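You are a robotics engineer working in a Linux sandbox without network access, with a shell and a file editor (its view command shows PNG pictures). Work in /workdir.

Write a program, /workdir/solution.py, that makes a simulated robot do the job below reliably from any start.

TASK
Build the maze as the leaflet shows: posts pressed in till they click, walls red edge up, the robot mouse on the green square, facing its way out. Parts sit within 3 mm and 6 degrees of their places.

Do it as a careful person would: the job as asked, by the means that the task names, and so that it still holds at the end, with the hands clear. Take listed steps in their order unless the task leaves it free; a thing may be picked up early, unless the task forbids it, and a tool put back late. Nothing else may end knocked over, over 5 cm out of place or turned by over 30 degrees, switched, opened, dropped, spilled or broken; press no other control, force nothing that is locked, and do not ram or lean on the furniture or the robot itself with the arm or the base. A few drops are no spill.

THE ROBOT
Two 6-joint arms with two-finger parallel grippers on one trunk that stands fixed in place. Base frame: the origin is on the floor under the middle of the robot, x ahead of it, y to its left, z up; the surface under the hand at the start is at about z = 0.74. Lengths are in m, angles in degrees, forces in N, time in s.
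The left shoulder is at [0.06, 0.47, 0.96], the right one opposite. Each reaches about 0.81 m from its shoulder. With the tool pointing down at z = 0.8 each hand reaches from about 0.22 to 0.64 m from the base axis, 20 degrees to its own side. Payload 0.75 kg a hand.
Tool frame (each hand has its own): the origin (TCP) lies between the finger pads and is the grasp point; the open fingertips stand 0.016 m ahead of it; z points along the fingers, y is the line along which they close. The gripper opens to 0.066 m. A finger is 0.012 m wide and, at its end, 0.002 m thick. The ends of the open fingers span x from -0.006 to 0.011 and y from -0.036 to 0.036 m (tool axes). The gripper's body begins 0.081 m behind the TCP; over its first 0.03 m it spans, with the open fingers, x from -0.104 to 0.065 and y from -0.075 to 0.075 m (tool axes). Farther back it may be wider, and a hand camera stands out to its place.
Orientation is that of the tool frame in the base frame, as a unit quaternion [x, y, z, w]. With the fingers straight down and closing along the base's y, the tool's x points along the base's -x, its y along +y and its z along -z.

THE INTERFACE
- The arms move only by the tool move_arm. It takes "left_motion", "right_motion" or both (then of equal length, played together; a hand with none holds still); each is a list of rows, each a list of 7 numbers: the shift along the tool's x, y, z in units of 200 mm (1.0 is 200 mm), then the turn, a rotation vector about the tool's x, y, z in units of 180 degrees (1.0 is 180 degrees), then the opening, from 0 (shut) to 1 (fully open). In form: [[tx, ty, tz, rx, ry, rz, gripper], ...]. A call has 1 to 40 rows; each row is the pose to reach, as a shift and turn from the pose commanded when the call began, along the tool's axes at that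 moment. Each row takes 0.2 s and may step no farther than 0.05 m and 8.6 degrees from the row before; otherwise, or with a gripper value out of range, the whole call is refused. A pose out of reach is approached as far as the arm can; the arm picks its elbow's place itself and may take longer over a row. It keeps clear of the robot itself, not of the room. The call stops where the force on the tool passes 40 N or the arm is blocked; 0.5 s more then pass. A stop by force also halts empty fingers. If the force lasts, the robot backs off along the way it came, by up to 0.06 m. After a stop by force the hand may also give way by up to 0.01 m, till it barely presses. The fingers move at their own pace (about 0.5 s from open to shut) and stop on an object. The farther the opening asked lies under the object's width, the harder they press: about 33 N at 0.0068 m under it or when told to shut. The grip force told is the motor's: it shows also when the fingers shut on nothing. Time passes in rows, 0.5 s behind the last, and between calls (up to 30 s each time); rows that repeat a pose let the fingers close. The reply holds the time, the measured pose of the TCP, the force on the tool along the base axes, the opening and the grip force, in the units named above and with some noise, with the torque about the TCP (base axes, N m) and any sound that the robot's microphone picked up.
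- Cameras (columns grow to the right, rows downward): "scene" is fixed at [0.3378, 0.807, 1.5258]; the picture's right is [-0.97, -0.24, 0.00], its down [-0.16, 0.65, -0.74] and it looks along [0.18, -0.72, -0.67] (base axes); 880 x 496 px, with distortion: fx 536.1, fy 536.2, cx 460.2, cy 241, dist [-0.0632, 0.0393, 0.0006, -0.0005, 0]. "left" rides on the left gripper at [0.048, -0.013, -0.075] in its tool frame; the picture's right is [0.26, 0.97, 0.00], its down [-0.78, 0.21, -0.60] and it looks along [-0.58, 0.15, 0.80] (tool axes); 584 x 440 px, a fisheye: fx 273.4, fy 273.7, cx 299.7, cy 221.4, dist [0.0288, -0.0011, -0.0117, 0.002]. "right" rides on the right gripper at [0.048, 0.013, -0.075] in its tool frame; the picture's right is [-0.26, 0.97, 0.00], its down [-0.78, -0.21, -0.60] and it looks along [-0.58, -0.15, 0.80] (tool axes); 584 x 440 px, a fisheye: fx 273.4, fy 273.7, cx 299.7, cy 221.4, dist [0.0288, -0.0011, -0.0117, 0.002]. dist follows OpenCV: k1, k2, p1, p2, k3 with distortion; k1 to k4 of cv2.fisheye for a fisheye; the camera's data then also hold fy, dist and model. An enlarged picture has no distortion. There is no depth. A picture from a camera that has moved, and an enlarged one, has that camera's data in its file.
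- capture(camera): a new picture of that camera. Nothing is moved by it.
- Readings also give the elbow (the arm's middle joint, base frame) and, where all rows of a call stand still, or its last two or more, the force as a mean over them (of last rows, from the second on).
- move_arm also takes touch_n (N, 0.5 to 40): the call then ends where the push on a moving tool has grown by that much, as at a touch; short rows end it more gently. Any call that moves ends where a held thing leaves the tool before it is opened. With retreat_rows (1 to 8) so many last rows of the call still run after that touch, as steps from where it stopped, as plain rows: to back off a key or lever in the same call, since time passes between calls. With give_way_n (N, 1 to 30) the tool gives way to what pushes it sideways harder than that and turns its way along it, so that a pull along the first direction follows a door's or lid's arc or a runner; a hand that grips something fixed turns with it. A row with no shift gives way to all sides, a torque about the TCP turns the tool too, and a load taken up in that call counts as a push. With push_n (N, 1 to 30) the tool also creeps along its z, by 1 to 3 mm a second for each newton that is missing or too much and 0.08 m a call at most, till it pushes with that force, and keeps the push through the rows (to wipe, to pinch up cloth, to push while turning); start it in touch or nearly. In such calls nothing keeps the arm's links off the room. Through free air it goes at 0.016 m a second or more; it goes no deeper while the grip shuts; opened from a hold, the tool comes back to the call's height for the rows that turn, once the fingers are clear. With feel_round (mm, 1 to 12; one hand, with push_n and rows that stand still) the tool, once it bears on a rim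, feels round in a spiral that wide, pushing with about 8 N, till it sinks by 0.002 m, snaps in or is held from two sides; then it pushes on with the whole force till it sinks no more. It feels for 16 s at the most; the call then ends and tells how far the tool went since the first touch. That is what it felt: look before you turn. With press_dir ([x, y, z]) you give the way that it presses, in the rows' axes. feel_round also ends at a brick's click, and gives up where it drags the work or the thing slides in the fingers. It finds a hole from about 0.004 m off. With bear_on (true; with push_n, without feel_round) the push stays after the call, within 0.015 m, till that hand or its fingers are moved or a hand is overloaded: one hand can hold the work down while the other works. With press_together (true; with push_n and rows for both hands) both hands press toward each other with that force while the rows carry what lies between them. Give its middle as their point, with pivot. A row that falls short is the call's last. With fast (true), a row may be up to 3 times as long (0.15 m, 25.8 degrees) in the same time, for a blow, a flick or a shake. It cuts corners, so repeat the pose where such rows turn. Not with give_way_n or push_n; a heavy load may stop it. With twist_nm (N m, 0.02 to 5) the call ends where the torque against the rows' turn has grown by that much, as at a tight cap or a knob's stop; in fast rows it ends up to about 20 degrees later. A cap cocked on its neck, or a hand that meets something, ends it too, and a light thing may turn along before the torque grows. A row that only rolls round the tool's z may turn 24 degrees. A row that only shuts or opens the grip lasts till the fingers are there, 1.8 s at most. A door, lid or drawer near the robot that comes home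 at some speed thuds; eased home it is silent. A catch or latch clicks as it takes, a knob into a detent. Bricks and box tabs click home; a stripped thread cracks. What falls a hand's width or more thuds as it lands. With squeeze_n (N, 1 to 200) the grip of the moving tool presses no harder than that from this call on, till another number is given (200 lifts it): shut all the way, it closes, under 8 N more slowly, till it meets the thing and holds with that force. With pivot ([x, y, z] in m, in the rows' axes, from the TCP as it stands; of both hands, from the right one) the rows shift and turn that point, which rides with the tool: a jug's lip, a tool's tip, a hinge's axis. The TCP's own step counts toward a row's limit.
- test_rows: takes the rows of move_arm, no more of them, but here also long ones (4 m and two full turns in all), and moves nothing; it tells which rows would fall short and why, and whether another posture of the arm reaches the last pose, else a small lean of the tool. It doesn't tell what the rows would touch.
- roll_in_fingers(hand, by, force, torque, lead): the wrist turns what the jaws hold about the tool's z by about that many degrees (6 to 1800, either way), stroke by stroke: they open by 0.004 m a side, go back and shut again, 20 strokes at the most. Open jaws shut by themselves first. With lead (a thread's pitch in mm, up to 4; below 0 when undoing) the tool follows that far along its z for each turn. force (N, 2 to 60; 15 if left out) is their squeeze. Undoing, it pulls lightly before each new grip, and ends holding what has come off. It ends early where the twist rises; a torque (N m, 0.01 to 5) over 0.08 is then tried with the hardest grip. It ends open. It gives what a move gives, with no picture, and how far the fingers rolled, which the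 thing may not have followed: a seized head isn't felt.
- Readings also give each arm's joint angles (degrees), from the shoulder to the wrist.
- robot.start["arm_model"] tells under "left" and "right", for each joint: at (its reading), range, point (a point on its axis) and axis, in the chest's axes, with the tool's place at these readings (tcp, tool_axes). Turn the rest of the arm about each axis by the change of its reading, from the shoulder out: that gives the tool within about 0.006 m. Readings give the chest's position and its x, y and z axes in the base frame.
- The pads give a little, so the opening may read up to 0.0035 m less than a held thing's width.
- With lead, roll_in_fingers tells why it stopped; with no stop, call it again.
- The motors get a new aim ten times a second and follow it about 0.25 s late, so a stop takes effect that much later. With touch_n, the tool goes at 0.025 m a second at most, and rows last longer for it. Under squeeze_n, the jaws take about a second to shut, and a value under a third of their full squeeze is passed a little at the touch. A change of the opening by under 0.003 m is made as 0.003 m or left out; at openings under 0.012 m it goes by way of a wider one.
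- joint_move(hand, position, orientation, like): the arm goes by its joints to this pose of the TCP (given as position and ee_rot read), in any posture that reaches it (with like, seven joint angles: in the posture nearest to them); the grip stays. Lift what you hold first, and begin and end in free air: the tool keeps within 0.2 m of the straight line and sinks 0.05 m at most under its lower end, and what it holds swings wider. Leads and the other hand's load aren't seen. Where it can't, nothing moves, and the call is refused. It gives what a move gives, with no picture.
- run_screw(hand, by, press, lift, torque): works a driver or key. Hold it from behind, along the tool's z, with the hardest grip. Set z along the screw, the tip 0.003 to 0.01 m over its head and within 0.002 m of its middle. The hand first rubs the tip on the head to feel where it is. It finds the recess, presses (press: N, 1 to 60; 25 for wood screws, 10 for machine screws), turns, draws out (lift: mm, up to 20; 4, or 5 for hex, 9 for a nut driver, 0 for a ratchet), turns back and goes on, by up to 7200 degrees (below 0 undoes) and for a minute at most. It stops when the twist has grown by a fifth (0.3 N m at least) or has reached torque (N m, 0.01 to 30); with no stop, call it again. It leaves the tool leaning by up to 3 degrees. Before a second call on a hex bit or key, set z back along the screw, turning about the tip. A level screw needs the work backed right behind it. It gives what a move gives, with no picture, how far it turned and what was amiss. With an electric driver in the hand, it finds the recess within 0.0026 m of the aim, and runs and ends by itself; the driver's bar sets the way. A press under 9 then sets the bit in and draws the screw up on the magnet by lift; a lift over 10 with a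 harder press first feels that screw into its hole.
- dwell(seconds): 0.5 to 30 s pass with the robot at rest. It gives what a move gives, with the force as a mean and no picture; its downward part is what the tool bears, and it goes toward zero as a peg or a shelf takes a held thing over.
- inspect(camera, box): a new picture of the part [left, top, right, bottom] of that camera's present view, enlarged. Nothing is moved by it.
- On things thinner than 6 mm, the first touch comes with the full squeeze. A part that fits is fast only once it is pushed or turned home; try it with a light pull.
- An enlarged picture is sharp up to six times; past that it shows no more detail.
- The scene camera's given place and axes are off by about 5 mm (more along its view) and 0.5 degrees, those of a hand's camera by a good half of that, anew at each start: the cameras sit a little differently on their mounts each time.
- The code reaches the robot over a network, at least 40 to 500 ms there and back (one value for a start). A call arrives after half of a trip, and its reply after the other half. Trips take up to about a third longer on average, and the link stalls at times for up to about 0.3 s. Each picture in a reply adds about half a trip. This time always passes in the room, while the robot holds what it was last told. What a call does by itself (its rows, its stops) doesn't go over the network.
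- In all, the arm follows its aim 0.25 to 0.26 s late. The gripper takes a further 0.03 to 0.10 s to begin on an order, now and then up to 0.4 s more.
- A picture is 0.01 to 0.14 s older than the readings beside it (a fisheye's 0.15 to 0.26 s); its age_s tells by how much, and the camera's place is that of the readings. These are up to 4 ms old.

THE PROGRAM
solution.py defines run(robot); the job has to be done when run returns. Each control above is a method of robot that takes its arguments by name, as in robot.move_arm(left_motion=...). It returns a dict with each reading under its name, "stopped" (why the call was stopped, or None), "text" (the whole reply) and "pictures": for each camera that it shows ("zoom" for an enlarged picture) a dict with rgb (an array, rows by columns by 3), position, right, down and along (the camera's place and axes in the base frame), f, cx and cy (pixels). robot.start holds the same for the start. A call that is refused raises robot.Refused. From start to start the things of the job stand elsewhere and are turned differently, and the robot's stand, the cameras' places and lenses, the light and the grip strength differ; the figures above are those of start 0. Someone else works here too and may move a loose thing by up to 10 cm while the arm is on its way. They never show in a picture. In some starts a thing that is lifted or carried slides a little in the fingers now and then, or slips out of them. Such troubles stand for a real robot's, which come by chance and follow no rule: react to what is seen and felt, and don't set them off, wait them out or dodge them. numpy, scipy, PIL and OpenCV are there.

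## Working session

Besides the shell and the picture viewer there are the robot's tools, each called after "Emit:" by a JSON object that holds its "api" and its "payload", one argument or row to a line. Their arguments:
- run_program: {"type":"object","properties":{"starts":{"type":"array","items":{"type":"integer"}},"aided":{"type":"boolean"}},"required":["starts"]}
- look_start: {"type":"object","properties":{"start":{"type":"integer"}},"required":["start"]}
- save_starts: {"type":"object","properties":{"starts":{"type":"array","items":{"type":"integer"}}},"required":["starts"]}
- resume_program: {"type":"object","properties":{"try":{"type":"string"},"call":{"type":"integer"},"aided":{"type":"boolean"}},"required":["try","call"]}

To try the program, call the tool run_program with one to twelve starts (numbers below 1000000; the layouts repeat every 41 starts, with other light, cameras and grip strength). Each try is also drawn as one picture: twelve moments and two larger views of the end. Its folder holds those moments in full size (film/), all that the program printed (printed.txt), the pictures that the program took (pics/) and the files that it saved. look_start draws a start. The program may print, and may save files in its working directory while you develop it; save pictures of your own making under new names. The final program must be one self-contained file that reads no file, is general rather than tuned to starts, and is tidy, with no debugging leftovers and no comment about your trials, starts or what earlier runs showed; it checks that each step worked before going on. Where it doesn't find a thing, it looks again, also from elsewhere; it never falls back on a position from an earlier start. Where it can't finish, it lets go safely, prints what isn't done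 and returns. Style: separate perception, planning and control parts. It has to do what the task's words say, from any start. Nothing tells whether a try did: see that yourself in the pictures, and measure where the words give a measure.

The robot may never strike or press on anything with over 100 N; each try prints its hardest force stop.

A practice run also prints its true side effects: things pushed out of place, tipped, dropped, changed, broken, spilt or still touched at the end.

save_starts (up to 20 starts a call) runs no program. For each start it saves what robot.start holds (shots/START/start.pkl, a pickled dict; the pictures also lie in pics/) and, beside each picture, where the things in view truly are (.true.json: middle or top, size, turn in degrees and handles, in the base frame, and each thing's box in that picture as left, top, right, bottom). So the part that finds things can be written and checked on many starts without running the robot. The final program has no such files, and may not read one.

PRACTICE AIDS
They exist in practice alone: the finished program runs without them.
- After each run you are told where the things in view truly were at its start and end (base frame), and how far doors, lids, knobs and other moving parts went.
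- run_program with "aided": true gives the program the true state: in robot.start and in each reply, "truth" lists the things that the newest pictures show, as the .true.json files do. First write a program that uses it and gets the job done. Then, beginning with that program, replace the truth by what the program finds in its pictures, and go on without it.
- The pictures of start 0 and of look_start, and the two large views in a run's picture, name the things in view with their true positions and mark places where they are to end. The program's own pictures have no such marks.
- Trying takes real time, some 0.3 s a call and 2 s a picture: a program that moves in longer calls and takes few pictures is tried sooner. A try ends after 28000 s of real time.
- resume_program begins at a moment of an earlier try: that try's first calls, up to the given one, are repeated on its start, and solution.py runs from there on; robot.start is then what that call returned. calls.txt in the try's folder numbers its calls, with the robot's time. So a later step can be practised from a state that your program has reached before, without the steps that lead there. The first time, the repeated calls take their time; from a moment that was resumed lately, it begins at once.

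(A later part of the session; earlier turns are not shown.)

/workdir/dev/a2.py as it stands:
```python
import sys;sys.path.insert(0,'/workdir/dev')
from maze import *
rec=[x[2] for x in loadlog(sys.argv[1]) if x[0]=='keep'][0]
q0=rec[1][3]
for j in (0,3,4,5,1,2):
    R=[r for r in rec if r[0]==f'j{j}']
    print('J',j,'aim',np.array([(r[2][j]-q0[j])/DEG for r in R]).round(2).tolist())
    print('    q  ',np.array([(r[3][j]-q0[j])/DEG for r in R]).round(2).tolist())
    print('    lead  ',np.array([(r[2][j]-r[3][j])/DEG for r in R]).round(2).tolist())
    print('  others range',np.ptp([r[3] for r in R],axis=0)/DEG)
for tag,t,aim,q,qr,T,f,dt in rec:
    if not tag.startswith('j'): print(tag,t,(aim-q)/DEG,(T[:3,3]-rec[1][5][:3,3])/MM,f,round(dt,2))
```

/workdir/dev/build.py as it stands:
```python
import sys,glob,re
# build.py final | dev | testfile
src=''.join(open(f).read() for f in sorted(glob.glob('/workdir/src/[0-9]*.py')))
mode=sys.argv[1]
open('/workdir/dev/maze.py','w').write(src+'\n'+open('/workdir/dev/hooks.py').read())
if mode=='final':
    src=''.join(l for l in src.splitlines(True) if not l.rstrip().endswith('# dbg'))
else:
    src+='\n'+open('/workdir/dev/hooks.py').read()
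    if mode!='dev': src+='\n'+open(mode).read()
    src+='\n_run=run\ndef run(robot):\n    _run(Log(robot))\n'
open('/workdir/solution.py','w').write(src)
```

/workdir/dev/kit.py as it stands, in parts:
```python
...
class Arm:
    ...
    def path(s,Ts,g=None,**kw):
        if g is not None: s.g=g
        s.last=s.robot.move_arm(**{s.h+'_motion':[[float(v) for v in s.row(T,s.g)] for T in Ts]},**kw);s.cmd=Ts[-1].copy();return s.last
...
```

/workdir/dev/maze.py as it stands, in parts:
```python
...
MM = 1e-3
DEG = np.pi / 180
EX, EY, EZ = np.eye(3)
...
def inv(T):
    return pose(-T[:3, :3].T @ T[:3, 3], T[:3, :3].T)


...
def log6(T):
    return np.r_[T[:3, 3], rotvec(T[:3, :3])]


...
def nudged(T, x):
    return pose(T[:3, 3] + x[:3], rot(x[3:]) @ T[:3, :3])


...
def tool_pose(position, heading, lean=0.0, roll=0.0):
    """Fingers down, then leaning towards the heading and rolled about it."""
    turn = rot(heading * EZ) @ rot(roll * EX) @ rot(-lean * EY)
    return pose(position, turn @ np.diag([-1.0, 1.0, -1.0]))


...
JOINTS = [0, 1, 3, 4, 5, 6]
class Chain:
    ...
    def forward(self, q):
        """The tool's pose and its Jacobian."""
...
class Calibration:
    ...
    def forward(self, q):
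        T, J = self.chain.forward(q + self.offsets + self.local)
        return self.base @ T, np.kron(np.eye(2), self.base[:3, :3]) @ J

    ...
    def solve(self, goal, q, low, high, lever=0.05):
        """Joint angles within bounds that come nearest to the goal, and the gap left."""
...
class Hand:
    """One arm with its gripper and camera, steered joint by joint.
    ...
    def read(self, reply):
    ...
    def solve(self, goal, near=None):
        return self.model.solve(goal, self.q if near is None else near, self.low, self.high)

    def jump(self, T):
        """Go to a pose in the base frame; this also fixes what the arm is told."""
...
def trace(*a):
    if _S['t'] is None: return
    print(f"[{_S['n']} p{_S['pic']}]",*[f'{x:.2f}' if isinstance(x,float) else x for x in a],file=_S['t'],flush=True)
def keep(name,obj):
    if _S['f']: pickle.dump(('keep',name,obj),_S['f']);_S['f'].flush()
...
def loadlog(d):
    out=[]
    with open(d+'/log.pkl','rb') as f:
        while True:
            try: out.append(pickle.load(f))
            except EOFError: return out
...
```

```bash
cd /workdir && python3 dev/a2.py runs/012_start0
```

```text
J 0 aim [0.05, 0.15, 0.25, 0.35, 0.45, 0.55, 0.45, 0.35, 0.25, 0.15, 0.05, -0.05, -0.15, -0.25, -0.35, -0.45, -0.55, -0.65, -0.55, -0.45, -0.35, -0.25, -0.15, -0.05]
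    q   [0.01, 0.01, 0.04, 0.11, 0.1, 0.22, 0.25, 0.24, 0.27, 0.27, 0.25, 0.27, 0.01, -0.03, -0.03, -0.06, -0.27, -0.32, -0.36, -0.37, -0.38, -0.38, -0.38, -0.38]
    lead   [0.04, 0.14, 0.21, 0.23, 0.35, 0.33, 0.19, 0.1, -0.02, -0.12, -0.2, -0.32, -0.16, -0.23, -0.33, -0.39, -0.28, -0.33, -0.2, -0.09, 0.02, 0.12, 0.23, 0.32]
  others range [0.65 0.24 0.42 0.62 0.65 0.67]
J 3 aim [0.14, 0.34, 0.54, 0.74, 0.94, 1.14, 0.94, 0.74, 0.54, 0.34, 0.14, -0.06, -0.26, -0.46, -0.66, -0.86, -1.06, -1.26, -1.06, -0.86, -0.66, -0.46, -0.26, -0.06]
    q   [0.13, 0.22, 0.61, 0.64, 0.61, 0.96, 0.99, 0.74, 0.75, 0.35, 0.35, 0.34, 0.1, -0.44, -0.57, -0.57, -0.97, -0.97, -0.95, -1.0, -0.94, -0.94, -0.6, -0.6]
    lead   [0.01, 0.12, -0.07, 0.1, 0.33, 0.18, -0.05, 0.0, -0.21, -0.01, -0.21, -0.4, -0.36, -0.02, -0.09, -0.29, -0.09, -0.29, -0.11, 0.14, 0.28, 0.48, 0.34, 0.54]
  others range [0.18 0.18 0.22 1.99 0.29 0.35]
J 4 aim [-0.27, -0.12, 0.03, 0.18, 0.33, 0.48, 0.33, 0.18, 0.03, -0.12, -0.27, -0.42, -0.57, -0.72, -0.87, -1.02, -1.17, -1.32, -1.17, -1.02, -0.87, -0.72, -0.57, -0.42]
    q   [-0.04, 0.02, 0.19, 0.02, 0.38, 0.59, 0.59, 0.84, 0.67, 0.69, -0.27, -0.27, -0.19, -0.19, -1.02, -0.92, -0.73, -0.72, -0.76, -0.76, -0.83, -0.87, -0.67, -0.68]
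    lead   [-0.23, -0.14, -0.16, 0.16, -0.06, -0.11, -0.26, -0.67, -0.65, -0.81, -0.0, -0.15, -0.38, -0.53, 0.15, -0.1, -0.44, -0.6, -0.41, -0.26, -0.04, 0.15, 0.1, 0.26]
  others range [0.07 0.09 0.19 0.7  1.86 0.36]
J 5 aim [0.09, 0.29, 0.49, 0.69, 0.89, 1.09, 0.89, 0.69, 0.49, 0.29, 0.09, -0.11, -0.31, -0.51, -0.71, -0.91, -1.11, -1.31, -1.11, -0.91, -0.71, -0.51, -0.31, -0.11]
    q   [-0.07, -0.09, 0.38, 0.38, 0.78, 0.81, 0.81, 0.81, 0.38, 0.28, 0.33, -0.09, -0.07, -0.15, -0.19, -0.3, -0.78, -0.96, -0.96, -0.91, -0.95, -0.33, -0.33, -0.28]
    lead   [0.16, 0.38, 0.11, 0.32, 0.12, 0.29, 0.09, -0.11, 0.12, 0.01, -0.24, -0.02, -0.24, -0.35, -0.52, -0.61, -0.32, -0.35, -0.14, 0.0, 0.25, -0.18, 0.02, 0.17]
  others range [0.08 0.07 0.18 0.54 0.6  1.77]
J 1 aim [-0.31, -0.01, 0.29, 0.59, 0.89, 1.19, 0.89, 0.59, 0.29, -0.01, -0.31, -0.61, -0.91, -1.21, -1.51, -1.81, -2.11, -2.41, -2.11, -1.81, -1.51, -1.21, -0.91, -0.61]
    q   [0.54, 0.62, 0.75, 1.16, 1.5, 1.69, 1.73, 1.71, 1.72, 1.74, 1.71, 1.53, 1.33, 1.04, 0.77, 0.52, 0.03, -0.27, -0.27, -0.3, -0.32, -0.31, -0.29, -0.12]
    lead   [-0.85, -0.63, -0.46, -0.57, -0.61, -0.5, -0.84, -1.12, -1.43, -1.75, -2.02, -2.14, -2.24, -2.25, -2.28, -2.33, -2.14, -2.14, -1.84, -1.51, -1.18, -0.9, -0.61, -0.49]
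  others range [0.05 2.06 0.16 0.5  0.71 0.17]
J 2 aim [-0.7, -0.4, -0.1, 0.2, 0.5, 0.8, 0.5, 0.2, -0.1, -0.4, -0.7, -1.0, -1.3, -1.6, -1.9, -2.2, -2.5, -2.8, -2.5, -2.2, -1.9, -1.6, -1.3, -1.0]
    q   [-0.36, -0.49, -0.3, 0.07, 0.65, 0.76, 0.8, 0.78, 0.66, 0.46, 0.41, -0.54, -0.5, -0.89, -1.28, -1.55, -2.09, -2.04, -2.1, -2.15, -1.79, -1.66, -1.23, -0.73]
    lead   [-0.34, 0.1, 0.2, 0.13, -0.15, 0.05, -0.3, -0.58, -0.75, -0.86, -1.11, -0.45, -0.79, -0.7, -0.62, -0.65, -0.4, -0.75, -0.4, -0.05, -0.11, 0.07, -0.07, -0.27]
  others range [0.04 0.55 2.95 0.32 0.79 0.14]
rest 2.4 [-0.05 -0.58 -1.06 -0.06 -0.39 -0.1 ] [-0.1  0.1 -0.1] [-12.    8.5  -1.1] 0.45
rest 3.2 [-0.05 -0.61 -1.   -0.06 -0.42 -0.11] [0. 0. 0.] [-11.1   7.4  -0.3] 0.45
up 117.0 [ 0.05 -1.96 -1.66 -0.15  0.53  0.22] [-0.8  1.9 37.5] [-1.8 -0.3 -4.4] 0.63
band 118.2 [ 0.04 -1.53 -0.46 -0.12  0.1   0.13] [ 0.2  1.1 24.8] [10.6 -7.8  1.5] 0.64
p1 119.8 [ 0.01 -1.4  -0.31 -0.09 -0.06  0.05] [-0.3  1.2 22. ] [ 8.2 -7.3  1.3] 0.83
p1 121.3 [ 0.03 -1.27 -0.64 -0.11  0.13  0.09] [-1.2  2.2 16.5] [ 9.2 -7.2  1.8] 0.83
p1 122.9 [ 0.02 -1.19 -0.05 -0.06 -0.22  0.12] [-0.7  1.8 15.9] [ 6.4 -4.2  1.6] 1.23
p1 124.5 [ 0.03 -1.15 -0.04  0.   -0.33  0.03] [-1.3  2.6 11.3] [ 6.5 -4.7  2.8] 0.87
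p1 126.0 [ 0.02 -1.04 -0.06 -0.04 -0.32  0.02] [-2.   2.9  7.6] [ 5.9 -3.   2.2] 0.89
p1 127.6 [ 0.01 -0.97  0.09 -0.   -0.48  0.03] [-2.6  3.4  4.1] [ 2.3 -1.5  1. ] 0.87
up 128.8 [ 0.07 -2.5  -0.53 -0.15 -0.28  0.25] [-5.9  6.3 39.1] [-0.7  0.2 -5.4] 0.69
band 129.9 [ 0.03 -1.86  0.4  -0.12 -0.62  0.18] [-5.4  5.6 26.8] [10.4 -6.9  0.5] 0.97
p2.5 130.9 [ 0.04 -1.72  0.21 -0.11 -0.52  0.18] [-6.   6.2 22.3] [ 8.9 -6.9  1.7] 0.56
p2.5 131.9 [ 0.03 -1.63  0.36 -0.07 -0.62  0.15] [-6.2  6.3 19.2] [ 7.  -6.2  0.5] 0.55
p2.5 132.8 [ 0.04 -1.48  0.25 -0.09 -0.48  0.19] [-6.6  6.8 15.4] [ 5.7 -3.9  1.2] 0.55
p2.5 133.8 [ 0.03 -1.35  0.03 -0.09 -0.4   0.17] [-7.7  7.6 10.5] [ 6.9 -5.4  2.3] 0.55
p2.5 134.8 [ 0.02 -1.27  0.17 -0.05 -0.49  0.15] [-8.   7.8  7.3] [ 6.2 -5.4  2.1] 0.54
p2.5 135.7 [ 0.01 -1.17  0.29 -0.04 -0.64  0.05] [-8.6  8.1  4. ] [ 5.2 -4.3  1.3] 0.53
up 136.9 [ 0.09 -1.86 -1.37 -0.22 -0.02  0.32] [-13.8  12.8  41.9] [-0.5  0.4 -5.2] 1.03
band 138.1 [ 0.04 -1.19  0.32 -0.07 -0.62  0.17] [-11.4  10.7  34.6] [ 5.7 -4.8  3.5] 0.64
p5 139.0 [ 0.04 -1.07  0.16 -0.11 -0.44  0.18] [-11.8  11.   30.1] [ 1.3 -2.   2.2] 0.53
p5 139.8 [ 0.05 -0.91  0.26 -0.13 -0.44  0.2 ] [-11.8  11.1  27.6] [ 3.1 -2.7  2.3] 0.45
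p5 140.6 [ 0.04 -0.76  0.32 -0.1  -0.58  0.18] [-12.4  11.5  24.4] [ 2.5 -2.6  4.1] 0.46
p5 141.3 [ 0.03 -0.69  0.31 -0.11 -0.6   0.2 ] [-13.   11.8  20.2] [ 1.8 -1.8  5.3] 0.45
p5 142.1 [ 0.02 -0.84  0.55 -0.1  -0.69  0.19] [-13.1  11.8  15.1] [ 2.8 -0.9  3. ] 0.44
p5 142.9 [ 0.03 -0.77  0.29 -0.1  -0.48  0.19] [-13.9  12.6   9.7] [ 2.6 -1.5  3.5] 0.44
```

```bash
cd /workdir && cat > dev/e2.py <<'E'
def run(robot):
    h=Hand(robot,'left')
    T0=tool_pose((0.56,0.08,0.92),-40*DEG,30*DEG)
    h.jump(T0)
    rec=[]
    def go(tag,aim,n=1,rest=0):
        t=time.time()
        T=h.chain.forward(aim)[0]
        r=robot.joint_move(hand='left',position=T[:3,3].tolist(),orientation=Rotation.from_matrix(T[:3,:3]).as_quat().tolist(),like=np.insert(aim/DEG,2,0).tolist())
        h.read(r);h.command,h.aim=T,aim.copy()
        rec.append((tag,r['clock'],h.aim.copy(),h.q.copy(),np.array(r['left_joint angles'])[JOINTS],h.told.copy(),h.force,time.time()-t))
    for k in range(2): go('rest',h.aim)
    for j,st in((0,0.1),(3,0.2),(4,0.15),(5,0.2),(1,0.3),(2,0.3)):
        for s,n in((1,6),(-1,12),(1,6)):
            for k in range(n): go(f'j{j}',h.aim+np.eye(6)[j]*s*st*DEG)
    for pace in(1,2.5):
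        J=h.chain.forward(h.aim)[1];d=np.linalg.solve(J,[0,0,1e-3,0,0,0])
        go('up',h.aim+d*55,3)
        J=h.chain.forward(h.aim)[1];d=np.linalg.solve(J,[0,0,1e-3,0,0,0])
        go('band',h.aim-d*25,3)
        for k in range(6): go(f'p{pace}',h.aim-d*5,int(round(5/pace)))
    keep('rec',rec)
E
python3 dev/build.py dev/e2.py
```

```text
(no output)
```

Emit:
{"api": "run_program", "payload": {
  "starts": [0],
  "aided": true
}}

```text
start 0: the program ran to its end; ended at 128 s after 163 calls; force stops 0; side effects: none; picture: runs/013_start0/film.png
truly, at the start (base frame, m): maze wall middle [0.344, -0.26, 0.76], turned -89.0 degrees; maze wall middle [0.395, -0.229, 0.76], turned -70.0 degrees; maze wall middle [0.472, -0.284, 0.76], turned -82.0 degrees; maze wall middle [0.537, -0.32, 0.76], turned -111.0 degrees; maze wall middle [0.61, -0.316, 0.76], turned -99.0 degrees; maze wall middle [0.704, -0.334, 0.76], turned -105.0 degrees; goal beacon middle [0.645, 0.265, 0.77], turned 90.0 degrees; robot mouse middle [0.603, 0.413, 0.756], turned -50.0 degrees; maze post middle [0.455, 0.325, 0.768], turned -90.0 degrees; maze post middle [0.505, 0.325, 0.768], turned -90.0 degrees; maze post middle [0.555, 0.325, 0.768], turned -90.0 degrees; maze post middle [0.455, 0.275, 0.768], turned -90.0 degrees; maze post middle [0.505, 0.275, 0.768], turned -90.0 degrees; maze post middle [0.555, 0.275, 0.768], turned -90.0 degrees
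truly, at the end (base frame, m): maze wall middle [0.344, -0.26, 0.76], turned -89.0 degrees; maze wall middle [0.395, -0.229, 0.76], turned -70.0 degrees; maze wall middle [0.472, -0.284, 0.76], turned -82.0 degrees; maze wall middle [0.537, -0.32, 0.76], turned -111.0 degrees; maze wall middle [0.61, -0.316, 0.76], turned -99.0 degrees; maze wall middle [0.704, -0.334, 0.76], turned -105.0 degrees; goal beacon middle [0.645, 0.265, 0.77], turned 90.0 degrees; robot mouse middle [0.603, 0.413, 0.756], turned -50.0 degrees; maze post middle [0.455, 0.325, 0.768], turned -90.0 degrees; maze post middle [0.505, 0.325, 0.768], turned -90.0 degrees; maze post middle [0.555, 0.325, 0.768], turned -90.0 degrees; maze post middle [0.455, 0.275, 0.768], turned -90.0 degrees; maze post middle [0.505, 0.275, 0.768], turned -90.0 degrees; maze post middle [0.555, 0.275, 0.768], turned -90.0 degrees; leaflet middle [0.85, 0.022, 0.873], turned -93.0 degrees
```

```bash
cd /workdir && python3 dev/a2.py runs/013_start0; head -5 runs/013_start0/trace.txt
```

```text
J 0 aim [0.05, 0.15, 0.25, 0.35, 0.45, 0.55, 0.45, 0.35, 0.25, 0.15, 0.05, -0.05, -0.15, -0.25, -0.35, -0.45, -0.55, -0.65, -0.55, -0.45, -0.35, -0.25, -0.15, -0.05]
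    q   [-0.01, -0.01, -0.01, 0.02, 0.12, 0.23, 0.23, 0.22, 0.26, 0.27, 0.18, 0.19, 0.16, -0.01, -0.03, -0.14, -0.19, -0.35, -0.37, -0.38, -0.37, -0.38, -0.4, -0.32]
    lead   [0.05, 0.15, 0.25, 0.32, 0.33, 0.32, 0.21, 0.12, -0.02, -0.13, -0.13, -0.25, -0.32, -0.25, -0.33, -0.32, -0.36, -0.31, -0.18, -0.07, 0.02, 0.13, 0.25, 0.27]
  others range [0.68 0.21 0.38 0.73 0.44 0.76]
J 3 aim [0.14, 0.34, 0.54, 0.74, 0.94, 1.14, 0.94, 0.74, 0.54, 0.34, 0.14, -0.06, -0.26, -0.46, -0.66, -0.86, -1.06, -1.26, -1.06, -0.86, -0.66, -0.46, -0.26, -0.06]
    q   [0.12, 0.19, 0.17, 0.57, 0.57, 0.79, 0.93, 0.93, 0.62, 0.48, 0.48, -0.14, -0.14, -0.14, -0.85, -0.86, -0.86, -1.15, -1.2, -1.21, -0.73, -0.71, -0.29, -0.27]
    lead   [0.02, 0.15, 0.37, 0.17, 0.37, 0.35, 0.01, -0.19, -0.08, -0.14, -0.34, 0.08, -0.12, -0.32, 0.19, 0.0, -0.2, -0.11, 0.14, 0.35, 0.07, 0.25, 0.03, 0.21]
  others range [0.11 0.14 0.11 2.14 0.6  0.34]
J 4 aim [-0.27, -0.12, 0.03, 0.18, 0.33, 0.48, 0.33, 0.18, 0.03, -0.12, -0.27, -0.42, -0.57, -0.72, -0.87, -1.02, -1.17, -1.32, -1.17, -1.02, -0.87, -0.72, -0.57, -0.42]
    q   [-0.34, -0.42, 0.28, 0.27, 0.15, 0.33, 0.32, 0.34, 0.34, 0.41, -0.23, -0.23, -0.06, -0.13, -0.91, -0.99, -0.92, -0.81, -0.81, -0.81, -0.92, -0.97, -0.22, -0.26]
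    lead   [0.07, 0.3, -0.25, -0.1, 0.18, 0.15, 0.0, -0.16, -0.31, -0.54, -0.04, -0.19, -0.51, -0.59, 0.04, -0.03, -0.25, -0.51, -0.36, -0.21, 0.05, 0.24, -0.35, -0.16]
  others range [0.06 0.11 0.21 0.32 1.41 0.11]
J 5 aim [0.09, 0.29, 0.49, 0.69, 0.89, 1.09, 0.89, 0.69, 0.49, 0.29, 0.09, -0.11, -0.31, -0.51, -0.71, -0.91, -1.11, -1.31, -1.11, -0.91, -0.71, -0.51, -0.31, -0.11]
    q   [-0.02, -0.02, 0.44, 0.44, 0.44, 0.97, 0.97, 0.97, 0.44, 0.44, 0.31, 0.42, 0.32, 0.24, 0.15, -0.81, -0.87, -1.41, -1.41, -1.15, -1.15, -1.16, -0.87, -0.41]
    lead   [0.12, 0.32, 0.06, 0.26, 0.45, 0.13, -0.08, -0.28, 0.06, -0.14, -0.22, -0.53, -0.62, -0.74, -0.86, -0.1, -0.24, 0.11, 0.3, 0.25, 0.45, 0.65, 0.56, 0.3]
  others range [0.08 0.08 0.12 0.5  0.4  2.39]
J 1 aim [-0.31, -0.01, 0.29, 0.59, 0.89, 1.19, 0.89, 0.59, 0.29, -0.01, -0.31, -0.61, -0.91, -1.21, -1.51, -1.81, -2.11, -2.41, -2.11, -1.81, -1.51, -1.21, -0.91, -0.61]
    q   [0.44, 0.7, 0.74, 1.01, 1.43, 1.71, 1.74, 1.7, 1.72, 1.73, 1.73, 1.72, 1.37, 1.31, 0.9, 0.79, 0.14, -0.16, -0.19, -0.23, -0.21, -0.23, -0.21, -0.2]
    lead   [-0.75, -0.71, -0.45, -0.42, -0.54, -0.52, -0.85, -1.11, -1.43, -1.73, -2.04, -2.33, -2.28, -2.52, -2.41, -2.6, -2.25, -2.25, -1.92, -1.58, -1.29, -0.98, -0.7, -0.41]
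  others range [0.05 1.97 0.38 0.55 1.05 0.71]
J 2 aim [-0.7, -0.4, -0.1, 0.2, 0.5, 0.8, 0.5, 0.2, -0.1, -0.4, -0.7, -1.0, -1.3, -1.6, -1.9, -2.2, -2.5, -2.8, -2.5, -2.2, -1.9, -1.6, -1.3, -1.0]
    q   [-0.33, -0.29, -0.11, 0.53, 0.62, 1.09, 1.08, 0.97, 0.87, 0.63, -0.09, -0.32, -0.46, -0.91, -0.94, -1.14, -1.33, -1.75, -1.73, -1.66, -1.69, -1.2, -0.96, -0.56]
    lead   [-0.37, -0.1, 0.01, -0.33, -0.12, -0.29, -0.57, -0.77, -0.96, -1.03, -0.6, -0.68, -0.84, -0.69, -0.95, -1.06, -1.17, -1.05, -0.76, -0.54, -0.21, -0.4, -0.34, -0.43]
  others range [0.04 0.35 2.84 0.58 0.8  0.11]
rest 2.4 [-0.05 -0.58 -1.06 -0.06 -0.39 -0.1 ] [-0.1  0.1 -0.1] [-12.    8.5  -1.1] 0.37
rest 3.2 [-0.05 -0.61 -1.   -0.06 -0.42 -0.11] [0. 0. 0.] [-11.    7.4   0.1] 0.38
up 115.2 [ 0.04 -2.07 -1.29  0.05  0.12 -0.12] [-0.5  2.3 38.1] [-0.7  1.  -4.1] 0.87
band 116.0 [-0.   -1.63  0.23  0.26 -0.69 -0.18] [ 0.7  1.5 27.1] [ 8.7 -7.2  1.5] 0.49
p1 116.8 [-0.02 -1.52  0.4   0.22 -0.71 -0.16] [ 0.6  1.2 24.4] [ 7.4 -6.   1.8] 0.47
p1 117.6 [-0.02 -1.39  0.03  0.23 -0.54 -0.17] [-0.6  2.1 18.6] [ 7.  -3.6  1.7] 0.47
p1 118.4 [-0.01 -1.33  0.21  0.19 -0.6  -0.17] [-0.6  2.2 15.5] [ 6.3 -4.7  1.7] 0.46
p1 119.2 [-0.01 -1.25  0.28  0.22 -0.61 -0.16] [-0.9  2.5 11.9] [ 6.  -4.   2.4] 0.47
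p1 120.0 [-0.03 -1.19  0.19  0.23 -0.6  -0.19] [-1.9  3.   7.1] [ 5.9 -3.9  2.6] 0.46
p1 120.8 [-0.03 -1.08  0.3   0.18 -0.64 -0.26] [-2.3  3.2  4.1] [ 5.1 -4.   2.2] 0.45
up 121.7 [ 0.02 -2.15 -0.94  0.07 -0.16 -0.  ] [-6.7  7.1 40.2] [-0.3  0.5 -4.5] 1.01
band 122.6 [ 0.02 -1.57  0.38  0.15 -0.68 -0.07] [-5.1  6.1 29.7] [ 8.2 -5.7  1.5] 0.5
p2.5 123.3 [-0.01 -1.44  0.2   0.16 -0.57 -0.1 ] [-5.9  6.4 25.1] [ 6.8 -5.4  1.8] 0.46
p2.5 124.1 [-0.04 -1.3   0.16  0.19 -0.63 -0.14] [-6.8  6.7 21.4] [ 6.7 -4.5  1.9] 0.43
p2.5 125.1 [-0.03 -1.19  0.06  0.2  -0.58 -0.14] [-7.3  7.4 17. ] [ 6.8 -5.1  1.9] 0.5
p2.5 125.9 [ 0.   -1.08  0.22  0.1  -0.61 -0.16] [-7.3  7.5 14.3] [ 5.1 -3.2  2.4] 0.4
p2.5 126.7 [-0.01 -1.02  0.29  0.11 -0.66 -0.18] [-7.8  7.7 10.5] [ 4.6 -3.8  2.9] 0.4
p2.5 127.5 [-0.02 -0.9   0.17  0.14 -0.6  -0.2 ] [-8.7  8.4  6.1] [ 3.3 -3.7  2.9] 0.4
```

```bash
cd /workdir && cat > dev/e2.py <<'E'
def run(robot):
    h=Hand(robot,'left')
    T0=tool_pose((0.56,0.08,0.92),-40*DEG,30*DEG)
    h.jump(T0);robot.dwell(seconds=25)
    rec=[]
    rad=np.array([np.cos(38*DEG),-np.sin(38*DEG),0]);lat=np.cross(EZ,rad)
    def go(tag,s,x):
        T=nudged(T0,x*s)
        row=np.r_[log6(inv(h.command)@T)/np.repeat([0.2,np.pi],3),1.0].tolist()
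        r=robot.move_arm(left_motion=[row]*3);h.read(r);h.command=T
        rec.append((tag,s,h.q.copy(),h.told.copy(),np.array(r['left_mean force']),np.array(r['left_wrist_torque'])))
    for tag,x in(('rad',np.r_[rad*0.15*MM,0,0,0]),('pitch',np.r_[0,0,0,lat*0.1*DEG]),('roll',np.r_[0,0,0,T0[:3,2]*0.1*DEG])):
        for s in list(range(0,11))+list(range(9,-11,-1))+list(range(-9,1)): go(tag,s,x)
    keep('rec',rec)
E
python3 dev/build.py dev/e2.py
cat > dev/a2.py <<'E'
import sys;sys.path.insert(0,'/workdir/dev')
from maze import *
L=loadlog(sys.argv[1])
rec=[x[2] for x in L if x[0]=='keep'][0]
q0=rec[0][2];T0=rec[0][3]
rad=np.array([np.cos(38*DEG),-np.sin(38*DEG),0]);lat=np.cross(EZ,rad);B=np.array([rad,lat,EZ])
for tag,t,q,T,f,m in rec: print(tag[:2],t,(q-q0)/DEG,(B@f).round(1))
E
```

```text
(no output)
```

Emit:
{"api": "run_program", "payload": {
  "starts": [0],
  "aided": true
}}

```text
start 0: the program ran to its end; ended at 171 s after 125 calls; force stops 0; side effects: none; picture: runs/014_start0/film.png
truly, at the start (base frame, m): maze wall middle [0.344, -0.26, 0.76], turned -89.0 degrees; maze wall middle [0.395, -0.229, 0.76], turned -70.0 degrees; maze wall middle [0.472, -0.284, 0.76], turned -82.0 degrees; maze wall middle [0.537, -0.32, 0.76], turned -111.0 degrees; maze wall middle [0.61, -0.316, 0.76], turned -99.0 degrees; maze wall middle [0.704, -0.334, 0.76], turned -105.0 degrees; goal beacon middle [0.645, 0.265, 0.77], turned 90.0 degrees; robot mouse middle [0.603, 0.413, 0.756], turned -50.0 degrees; maze post middle [0.455, 0.325, 0.768], turned -90.0 degrees; maze post middle [0.505, 0.325, 0.768], turned -90.0 degrees; maze post middle [0.555, 0.325, 0.768], turned -90.0 degrees; maze post middle [0.455, 0.275,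 0.768], turned -90.0 degrees; maze post middle [0.505, 0.275, 0.768], turned -90.0 degrees; maze post middle [0.555, 0.275, 0.768], turned -90.0 degrees
truly, at the end (base frame, m): maze wall middle [0.344, -0.26, 0.76], turned -89.0 degrees; maze wall middle [0.395, -0.229, 0.76], turned -70.0 degrees; maze wall middle [0.472, -0.284, 0.76], turned -82.0 degrees; maze wall middle [0.537, -0.32, 0.76], turned -111.0 degrees; maze wall middle [0.61, -0.316, 0.76], turned -99.0 degrees; maze wall middle [0.704, -0.334, 0.76], turned -105.0 degrees; goal beacon middle [0.645, 0.265, 0.77], turned 90.0 degrees; robot mouse middle [0.603, 0.413, 0.756], turned -50.0 degrees; maze post middle [0.455, 0.325, 0.768], turned -90.0 degrees; maze post middle [0.505, 0.325, 0.768], turned -90.0 degrees; maze post middle [0.555, 0.325, 0.768], turned -90.0 degrees; maze post middle [0.455, 0.275, 0.768], turned -90.0 degrees; maze post middle [0.505, 0.275, 0.768], turned -90.0 degrees; maze post middle [0.555, 0.275, 0.768], turned -90.0 degrees; leaflet middle [0.85, 0.022, 0.873], turned -93.0 degrees
```

```bash
cd /workdir && python3 dev/a2.py runs/014_start0
```

```text
ra 0 [0. 0. 0. 0. 0. 0.] [-4.1 -0.4  0.8]
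ra 1 [-0.01  0.01 -0.02  0.   -0.   -0.  ] [-4.1 -0.2  0.5]
ra 2 [-0.01  0.05 -0.08 -0.    0.06 -0.  ] [-5.7  0.2  0. ]
ra 3 [-0.01  0.05 -0.08 -0.    0.06 -0.  ] [-5.5 -0.7 -0.3]
ra 4 [ 0.    0.05 -0.09 -0.    0.06  0.  ] [-5.3 -0.2  0. ]
ra 5 [ 0.    0.05 -0.09 -0.    0.06  0.  ] [-3.5 -0.5  0.8]
ra 6 [-0.    0.07 -0.12 -0.    0.07 -0.  ] [-9.4 -0.1 -0.1]
ra 7 [-0.    0.1  -0.18 -0.    0.1   0.  ] [-10.1  -0.1  -0.5]
ra 8 [-0.    0.12 -0.21 -0.    0.09  0.  ] [-9.  -0.4 -0.1]
ra 9 [-0.    0.12 -0.21 -0.    0.09  0.  ] [-8.6 -0.1 -0.3]
ra 10 [ 0.    0.13 -0.24 -0.    0.09  0.  ] [-8.1 -0.4 -0.2]
ra 9 [ 0.    0.15 -0.27 -0.    0.12  0.  ] [-7.6  0.3  0. ]
ra 8 [ 0.01  0.16 -0.28 -0.    0.11  0.01] [-7.5  0.2  0. ]
ra 7 [ 0.02  0.17 -0.33 -0.    0.12  0.01] [-5.6 -0.3 -0. ]
ra 6 [ 0.02  0.17 -0.33 -0.    0.11  0.01] [-4.9 -0.1  0.4]
ra 5 [ 0.02  0.18 -0.34 -0.    0.12  0.01] [-4.8 -0.4  0.1]
ra 4 [ 0.01  0.2  -0.35 -0.    0.11  0.01] [-4.4 -0.3  0.2]
ra 3 [ 0.02  0.2  -0.34 -0.    0.11  0.01] [-0.  -0.3  0.2]
ra 2 [ 0.01  0.19 -0.32 -0.    0.11  0.01] [ 0.2 -0.1  0.4]
ra 1 [ 0.01  0.2  -0.32 -0.    0.11  0.01] [ 0.3 -0.1  0.2]
ra 0 [ 0.    0.2  -0.31 -0.    0.1   0.  ] [ 1.3 -0.1  0.7]
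ra -1 [-0.    0.23 -0.28 -0.    0.07 -0.  ] [ 1.9 -0.5  0.8]
ra -2 [-0.01  0.22 -0.25  0.02  0.1  -0.01] [1.5 0.3 1.1]
ra -3 [-0.01  0.23 -0.25  0.02  0.1  -0.01] [ 1.6 -0.2  0.6]
ra -4 [-0.01  0.22 -0.18  0.   -0.02 -0.  ] [8.6 0.3 1.7]
ra -5 [-0.01  0.19 -0.12  0.   -0.05 -0.01] [7.9 0.1 1.7]
ra -6 [-0.01  0.21 -0.16  0.03  0.03  0.01] [3.9 0.  0.5]
ra -7 [-0.02  0.2  -0.13  0.03  0.02  0.01] [ 6.7 -0.1  1. ]
ra -8 [-0.02  0.2  -0.1   0.03  0.02  0.01] [ 7.1 -0.1  1.3]
ra -9 [-0.02  0.19 -0.04  0.03 -0.03  0.01] [ 8.1 -0.   1.1]
ra -10 [-0.02  0.17  0.02  0.03 -0.08  0.01] [ 8.7 -0.2  1.7]
ra -9 [-0.02  0.16  0.07  0.06 -0.12 -0.01] [9.3 0.  1.6]
ra -8 [-0.02  0.16  0.11  0.06 -0.13 -0.01] [8.8 0.1 1.5]
ra -7 [ 0.    0.17  0.1  -0.05 -0.12  0.04] [ 8.2 -0.2  1. ]
ra -6 [ 0.    0.17  0.1  -0.05 -0.12  0.04] [-1.4 -0.  -0. ]
ra -5 [ 0.    0.17  0.1  -0.05 -0.12  0.04] [-1.3 -0.2  0.3]
ra -4 [-0.01  0.17  0.16 -0.05 -0.13  0.02] [-3.  -0.5 -0.4]
ra -3 [-0.02  0.19  0.11 -0.05 -0.09  0.02] [-2.9 -0.3 -0.8]
ra -2 [-0.03  0.19  0.11 -0.01 -0.09 -0.  ] [-2.4  0.  -0.3]
ra -1 [-0.03  0.18  0.11 -0.01 -0.08 -0.  ] [-2.8 -0.3 -0.4]
ra 0 [-0.03  0.18  0.11 -0.01 -0.08 -0.  ] [-2.2 -0.1 -0.2]
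pi 0 [-0.03  0.2   0.08 -0.01 -0.07 -0.  ] [-2.2 -0.3 -0.6]
pi 1 [-0.03  0.2   0.04 -0.01 -0.04 -0.  ] [-2.4  0.1 -0.4]
pi 2 [-0.03  0.21  0.01 -0.01 -0.04 -0.  ] [-7.6  0.  -0.6]
pi 3 [-0.02  0.22  0.   -0.01 -0.04  0.  ] [-7.3 -0.2 -0.5]
pi 4 [-0.01  0.25 -0.39 -0.1   0.68 -0.02] [-13.    0.4  -0.8]
pi 5 [-0.    0.27 -0.44 -0.1   0.68 -0.01] [-12.3   0.2  -0.6]
pi 6 [-0.01  0.28 -0.49 -0.1   0.71 -0.01] [-11.3   0.4  -0.9]
pi 7 [-0.    0.28 -0.5  -0.1   0.71 -0.01] [-9.9  0.4 -0.9]
pi 8 [ 0.01  0.35 -0.83 -0.25  1.34  0.  ] [-15.3  -0.1  -0.9]
pi 9 [ 0.01  0.35 -0.84 -0.25  1.33 -0.03] [-10.3   0.2  -0.8]
pi 10 [ 0.01  0.38 -0.91 -0.25  1.35 -0.03] [-8.   0.3 -0.1]
pi 9 [ 0.02  0.39 -0.92 -0.25  1.35 -0.02] [-7.5  0.1 -0.3]
pi 8 [ 0.01  0.39 -0.94 -0.25  1.35 -0.02] [-7.4  0.2 -0.2]
pi 7 [ 0.01  0.39 -0.94 -0.25  1.35 -0.02] [-6.8  0.   0.3]
pi 6 [ 0.02  0.4  -0.95 -0.25  1.35 -0.02] [-6.6  0.2 -0. ]
pi 5 [ 0.02  0.43 -1.01 -0.25  1.39 -0.02] [-6.3  0.4  0.1]
pi 4 [ 0.02  0.43 -1.01 -0.25  1.39 -0.02] [-9.5 -0.  -0.6]
pi 3 [ 0.01  0.39 -0.6  -0.25  0.18  0.01] [7.8 0.1 1.7]
pi 2 [ 0.01  0.37 -0.54 -0.25  0.14  0.01] [ 8.5 -0.4  1.6]
pi 1 [ 0.    0.37 -0.5  -0.18  0.11 -0.02] [ 7.5 -0.2  1.3]
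pi 0 [-0.02  0.37 -0.46 -0.18  0.1  -0.03] [7.2 0.1 1.5]
pi -1 [ 0.01  0.39 -0.33 -0.18 -0.09 -0.01] [ 8.9 -0.2  1.6]
pi -2 [ 0.01  0.38 -0.3  -0.18 -0.09 -0.02] [ 8.1 -0.1  1.9]
pi -3 [ 0.01  0.39 -0.3  -0.18 -0.1  -0.02] [ 2.5 -0.1  0.5]
pi -4 [ 0.03  0.41 -0.33 -0.24 -0.02 -0.06] [2.  0.2 0.5]
pi -5 [ 0.02  0.29  0.6  -0.06 -0.95 -0.06] [ 4.2 -0.1 -0.3]
pi -6 [ 0.01  0.29  0.58 -0.06 -0.95 -0.06] [-0.6  0.2 -1.5]
pi -7 [-0.02  0.29  0.83  0.01 -1.59 -0.1 ] [ 8.1 -0.1 -0.1]
pi -8 [-0.02  0.25  0.91  0.01 -1.63 -0.1 ] [12.4 -0.1  0.4]
pi -9 [-0.02  0.24  0.94  0.01 -1.63 -0.1 ] [11.1 -0.   0.4]
pi -10 [-0.01  0.25  0.92 -0.06 -1.6  -0.05] [ 9.3  0.1 -0.2]
pi -9 [-0.02  0.19  1.04 -0.01 -1.76 -0.1 ] [10.5  0.4  0.3]
pi -8 [-0.01  0.18  1.05 -0.01 -1.75 -0.09] [10.   0.1  0.4]
pi -7 [-0.01  0.18  1.05 -0.01 -1.75 -0.09] [ 5.1 -0.4 -0.8]
pi -6 [-0.02  0.17  1.07 -0.01 -1.75 -0.1 ] [ 4.5 -0.2 -0.2]
pi -5 [-0.01  0.2   1.    0.1  -1.39 -0.1 ] [ 0.6 -0.2 -1.2]
pi -4 [-0.02  0.21  0.96  0.07 -1.16 -0.09] [-0.2 -0.2 -2. ]
pi -3 [-0.02  0.2   0.93  0.03 -1.11 -0.07] [-1.8 -0.1 -1.9]
pi -2 [-0.01  0.2   0.91  0.03 -1.11 -0.07] [-1.6  0.1 -1.8]
pi -1 [ 0.    0.23  0.65  0.05 -0.37 -0.08] [-9.3 -0.4 -2.3]
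pi 0 [ 0.    0.19  0.36 -0.19 -0.04 -0.  ] [-10.7  -0.1  -2.2]
ro 0 [ 0.    0.21  0.23 -0.19  0.05  0.  ] [-11.7   0.1  -1.8]
ro 1 [ 0.    0.28  0.09 -0.19  0.04  0.  ] [-10.8  -0.2  -1.7]
ro 2 [-0.01  0.28  0.08 -0.14 -0.   -0.01] [-9.7  0.1 -1.5]
ro 3 [-0.    0.28  0.05 -0.14  0.01 -0.01] [-9.5  0.1 -1.6]
ro 4 [-0.01  0.21  0.14 -0.17 -0.1  -0.32] [-0.6 -0.1  0.2]
ro 5 [ 0.    0.22  0.13 -0.17 -0.1  -0.31] [1.1 0.1 0.6]
ro 6 [ 0.    0.22  0.13 -0.17 -0.1  -0.31] [1.3 0.2 0.2]
ro 7 [ 0.01  0.22  0.11 -0.17 -0.1  -0.31] [-4.1 -0.5 -0.5]
ro 8 [ 0.01  0.22  0.1  -0.18 -0.1  -0.41] [-4.3 -0.4 -0.5]
ro 9 [ 0.01  0.23  0.08 -0.18 -0.1  -0.4 ] [-4.  -0.8 -0.2]
ro 10 [ 0.    0.22  0.07 -0.13 -0.19 -0.8 ] [-0.1  0.2  0.4]
ro 9 [ 0.    0.24  0.09 -0.12 -0.56 -0.84] [ 5.2 -0.2  1.1]
ro 8 [-0.01  0.24  0.1  -0.12 -0.56 -0.84] [ 3.  -0.1  0.9]
ro 7 [-0.    0.24  0.12 -0.12 -0.56 -0.84] [ 2.8 -0.3  0.4]
ro 6 [ 0.02  0.22  0.19 -0.11 -0.64 -0.73] [ 3.3 -0.3  0.7]
ro 5 [ 0.01  0.23  0.26  0.02 -0.65 -0.77] [ 8.7 -0.3  1. ]
ro 4 [ 0.01  0.23  0.27 -0.03 -0.62 -0.49] [-2.8  0.2 -0.7]
ro 3 [ 0.02  0.23  0.23 -0.06 -0.57 -0.44] [-2.1 -0.2 -0.5]
ro 2 [ 0.02  0.2   0.32 -0.09 -0.65 -0.36] [3.  0.5 0.1]
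ro 1 [ 0.02  0.2   0.32 -0.11 -0.65 -0.31] [3.2 0.7 0.1]
ro 0 [ 0.03  0.2   0.33 -0.11 -0.65 -0.31] [ 2.7  0.2 -0.1]
ro -1 [ 0.01  0.22  0.28 -0.06 -0.57  0.02] [-1.9  0.3 -0.5]
ro -2 [ 0.01  0.22  0.26 -0.06 -0.57  0.02] [-1.6  0.5 -1. ]
ro -3 [ 0.01  0.22  0.26 -0.06 -0.57  0.02] [-1.8  0.5 -0.6]
ro -4 [ 0.01  0.24  0.23 -0.06 -0.54  0.02] [-1.8  0.3 -0.6]
ro -5 [ 0.02  0.23  0.24 -0.12 -0.54  0.42] [-2.1  0.4 -0.8]
ro -6 [ 0.02  0.22  0.24 -0.12 -0.54  0.42] [-2.2  0.5 -0.5]
ro -7 [ 0.02  0.22  0.24 -0.12 -0.54  0.42] [-2.   0.3 -0.2]
ro -8 [ 0.02  0.22  0.24 -0.12 -0.54  0.42] [-2.1  0.5 -0.5]
ro -9 [ 0.01  0.21  0.26 -0.11 -0.54  0.61] [4.4 0.3 0.4]
ro -10 [ 0.03  0.23  0.21 -0.21 -0.47  0.77] [-1.2  0.1 -0.3]
ro -9 [ 0.03  0.24  0.2  -0.21 -0.47  0.76] [-1.7  0.2 -0.3]
ro -8 [ 0.03  0.24  0.2  -0.21 -0.47  0.76] [-1.8  0.  -0.5]
ro -7 [ 0.03  0.23  0.2  -0.21 -0.46  0.76] [-1.   0.6 -0.3]
ro -6 [ 0.03  0.23  0.2  -0.21 -0.46  0.76] [-1.2  0.3 -0.5]
ro -5 [ 0.03  0.23  0.2  -0.21 -0.46  0.76] [-1.1  0.1 -0.1]
ro -4 [ 0.02  0.25  0.15 -0.1  -0.04  0.45] [-7.4 -0.4 -1. ]
ro -3 [ 0.03  0.2   0.22 -0.1  -0.41  0.42] [ 4.5 -0.6  0.5]
ro -2 [ 0.02  0.19  0.23 -0.1  -0.41  0.42] [4.  0.1 0.5]
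ro -1 [ 0.02  0.19  0.23 -0.1  -0.41  0.42] [ 0.5 -0.1 -0.7]
ro 0 [ 0.02  0.19  0.23 -0.1  -0.41  0.42] [ 0.7 -0.2  0.1]
```

```bash
cd /workdir && cat > dev/e2.py <<'E'
def run(robot):
    h=Hand(robot,'left')
    T0=tool_pose((0.56,0.08,0.92),-40*DEG,30*DEG)
    h.jump(T0);robot.dwell(seconds=25)
    rec=[]
    rad=np.array([np.cos(38*DEG),-np.sin(38*DEG),0]);lat=np.cross(EZ,rad)
    def go(tag,s,x,**kw):
        T=nudged(T0,x*s)
        row=np.r_[log6(inv(h.command)@T)/np.repeat([0.2,np.pi],3),1.0].tolist()
        r=robot.move_arm(left_motion=[row]*3,**kw);h.read(r);h.command=T
        rec.append((tag,s,h.q.copy(),h.told.copy(),np.array(r.get('left_mean force',r['left_force'])),np.array(r['left_wrist_torque'])))
    for tag,x in(('pitch',np.r_[0,0,0,lat*0.1*DEG]),('roll',np.r_[0,0,0,T0[:3,2]*0.1*DEG])):
        for s in list(range(0,11))+list(range(9,-6,-1))+list(range(-4,1)): go(tag,s,x,give_way_n=30)
    keep('rec',rec)
    for s in range(3):
        r=robot.test_rows(left_motion=[[0.01*s,0,0,0,0.002,0,1]]);trace(r)
E
python3 dev/build.py dev/e2.py
```

```text
(no output)
```

Emit:
{"api": "run_program", "payload": {
  "starts": [0],
  "aided": true
}}

```text
start 0: the program ran to its end; ended at 100 s after 67 calls; force stops 0; side effects: none; picture: runs/015_start0/film.png
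truly, at the start (base frame, m): maze wall middle [0.344, -0.26, 0.76], turned -89.0 degrees; maze wall middle [0.395, -0.229, 0.76], turned -70.0 degrees; maze wall middle [0.472, -0.284, 0.76], turned -82.0 degrees; maze wall middle [0.537, -0.32, 0.76], turned -111.0 degrees; maze wall middle [0.61, -0.316, 0.76], turned -99.0 degrees; maze wall middle [0.704, -0.334, 0.76], turned -105.0 degrees; goal beacon middle [0.645, 0.265, 0.77], turned 90.0 degrees; robot mouse middle [0.603, 0.413, 0.756], turned -50.0 degrees; maze post middle [0.455, 0.325, 0.768], turned -90.0 degrees; maze post middle [0.505, 0.325, 0.768], turned -90.0 degrees; maze post middle [0.555, 0.325, 0.768], turned -90.0 degrees; maze post middle [0.455, 0.275, 0.768], turned -90.0 degrees; maze post middle [0.505, 0.275, 0.768], turned -90.0 degrees; maze post middle [0.555, 0.275, 0.768], turned -90.0 degrees
truly, at the end (base frame, m): maze wall middle [0.344, -0.26, 0.76], turned -89.0 degrees; maze wall middle [0.395, -0.229, 0.76], turned -70.0 degrees; maze wall middle [0.472, -0.284, 0.76], turned -82.0 degrees; maze wall middle [0.537, -0.32, 0.76], turned -111.0 degrees; maze wall middle [0.61, -0.316, 0.76], turned -99.0 degrees; maze wall middle [0.704, -0.334, 0.76], turned -105.0 degrees; goal beacon middle [0.645, 0.265, 0.77], turned 90.0 degrees; robot mouse middle [0.603, 0.413, 0.756], turned -50.0 degrees; maze post middle [0.455, 0.325, 0.768], turned -90.0 degrees; maze post middle [0.505, 0.325, 0.768], turned -90.0 degrees; maze post middle [0.555, 0.325, 0.768], turned -90.0 degrees; maze post middle [0.455, 0.275, 0.768], turned -90.0 degrees; maze post middle [0.505, 0.275, 0.768], turned -90.0 degrees; maze post middle [0.555, 0.275, 0.768], turned -90.0 degrees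; leaflet middle [0.85, 0.022, 0.873], turned -93.0 degrees
```

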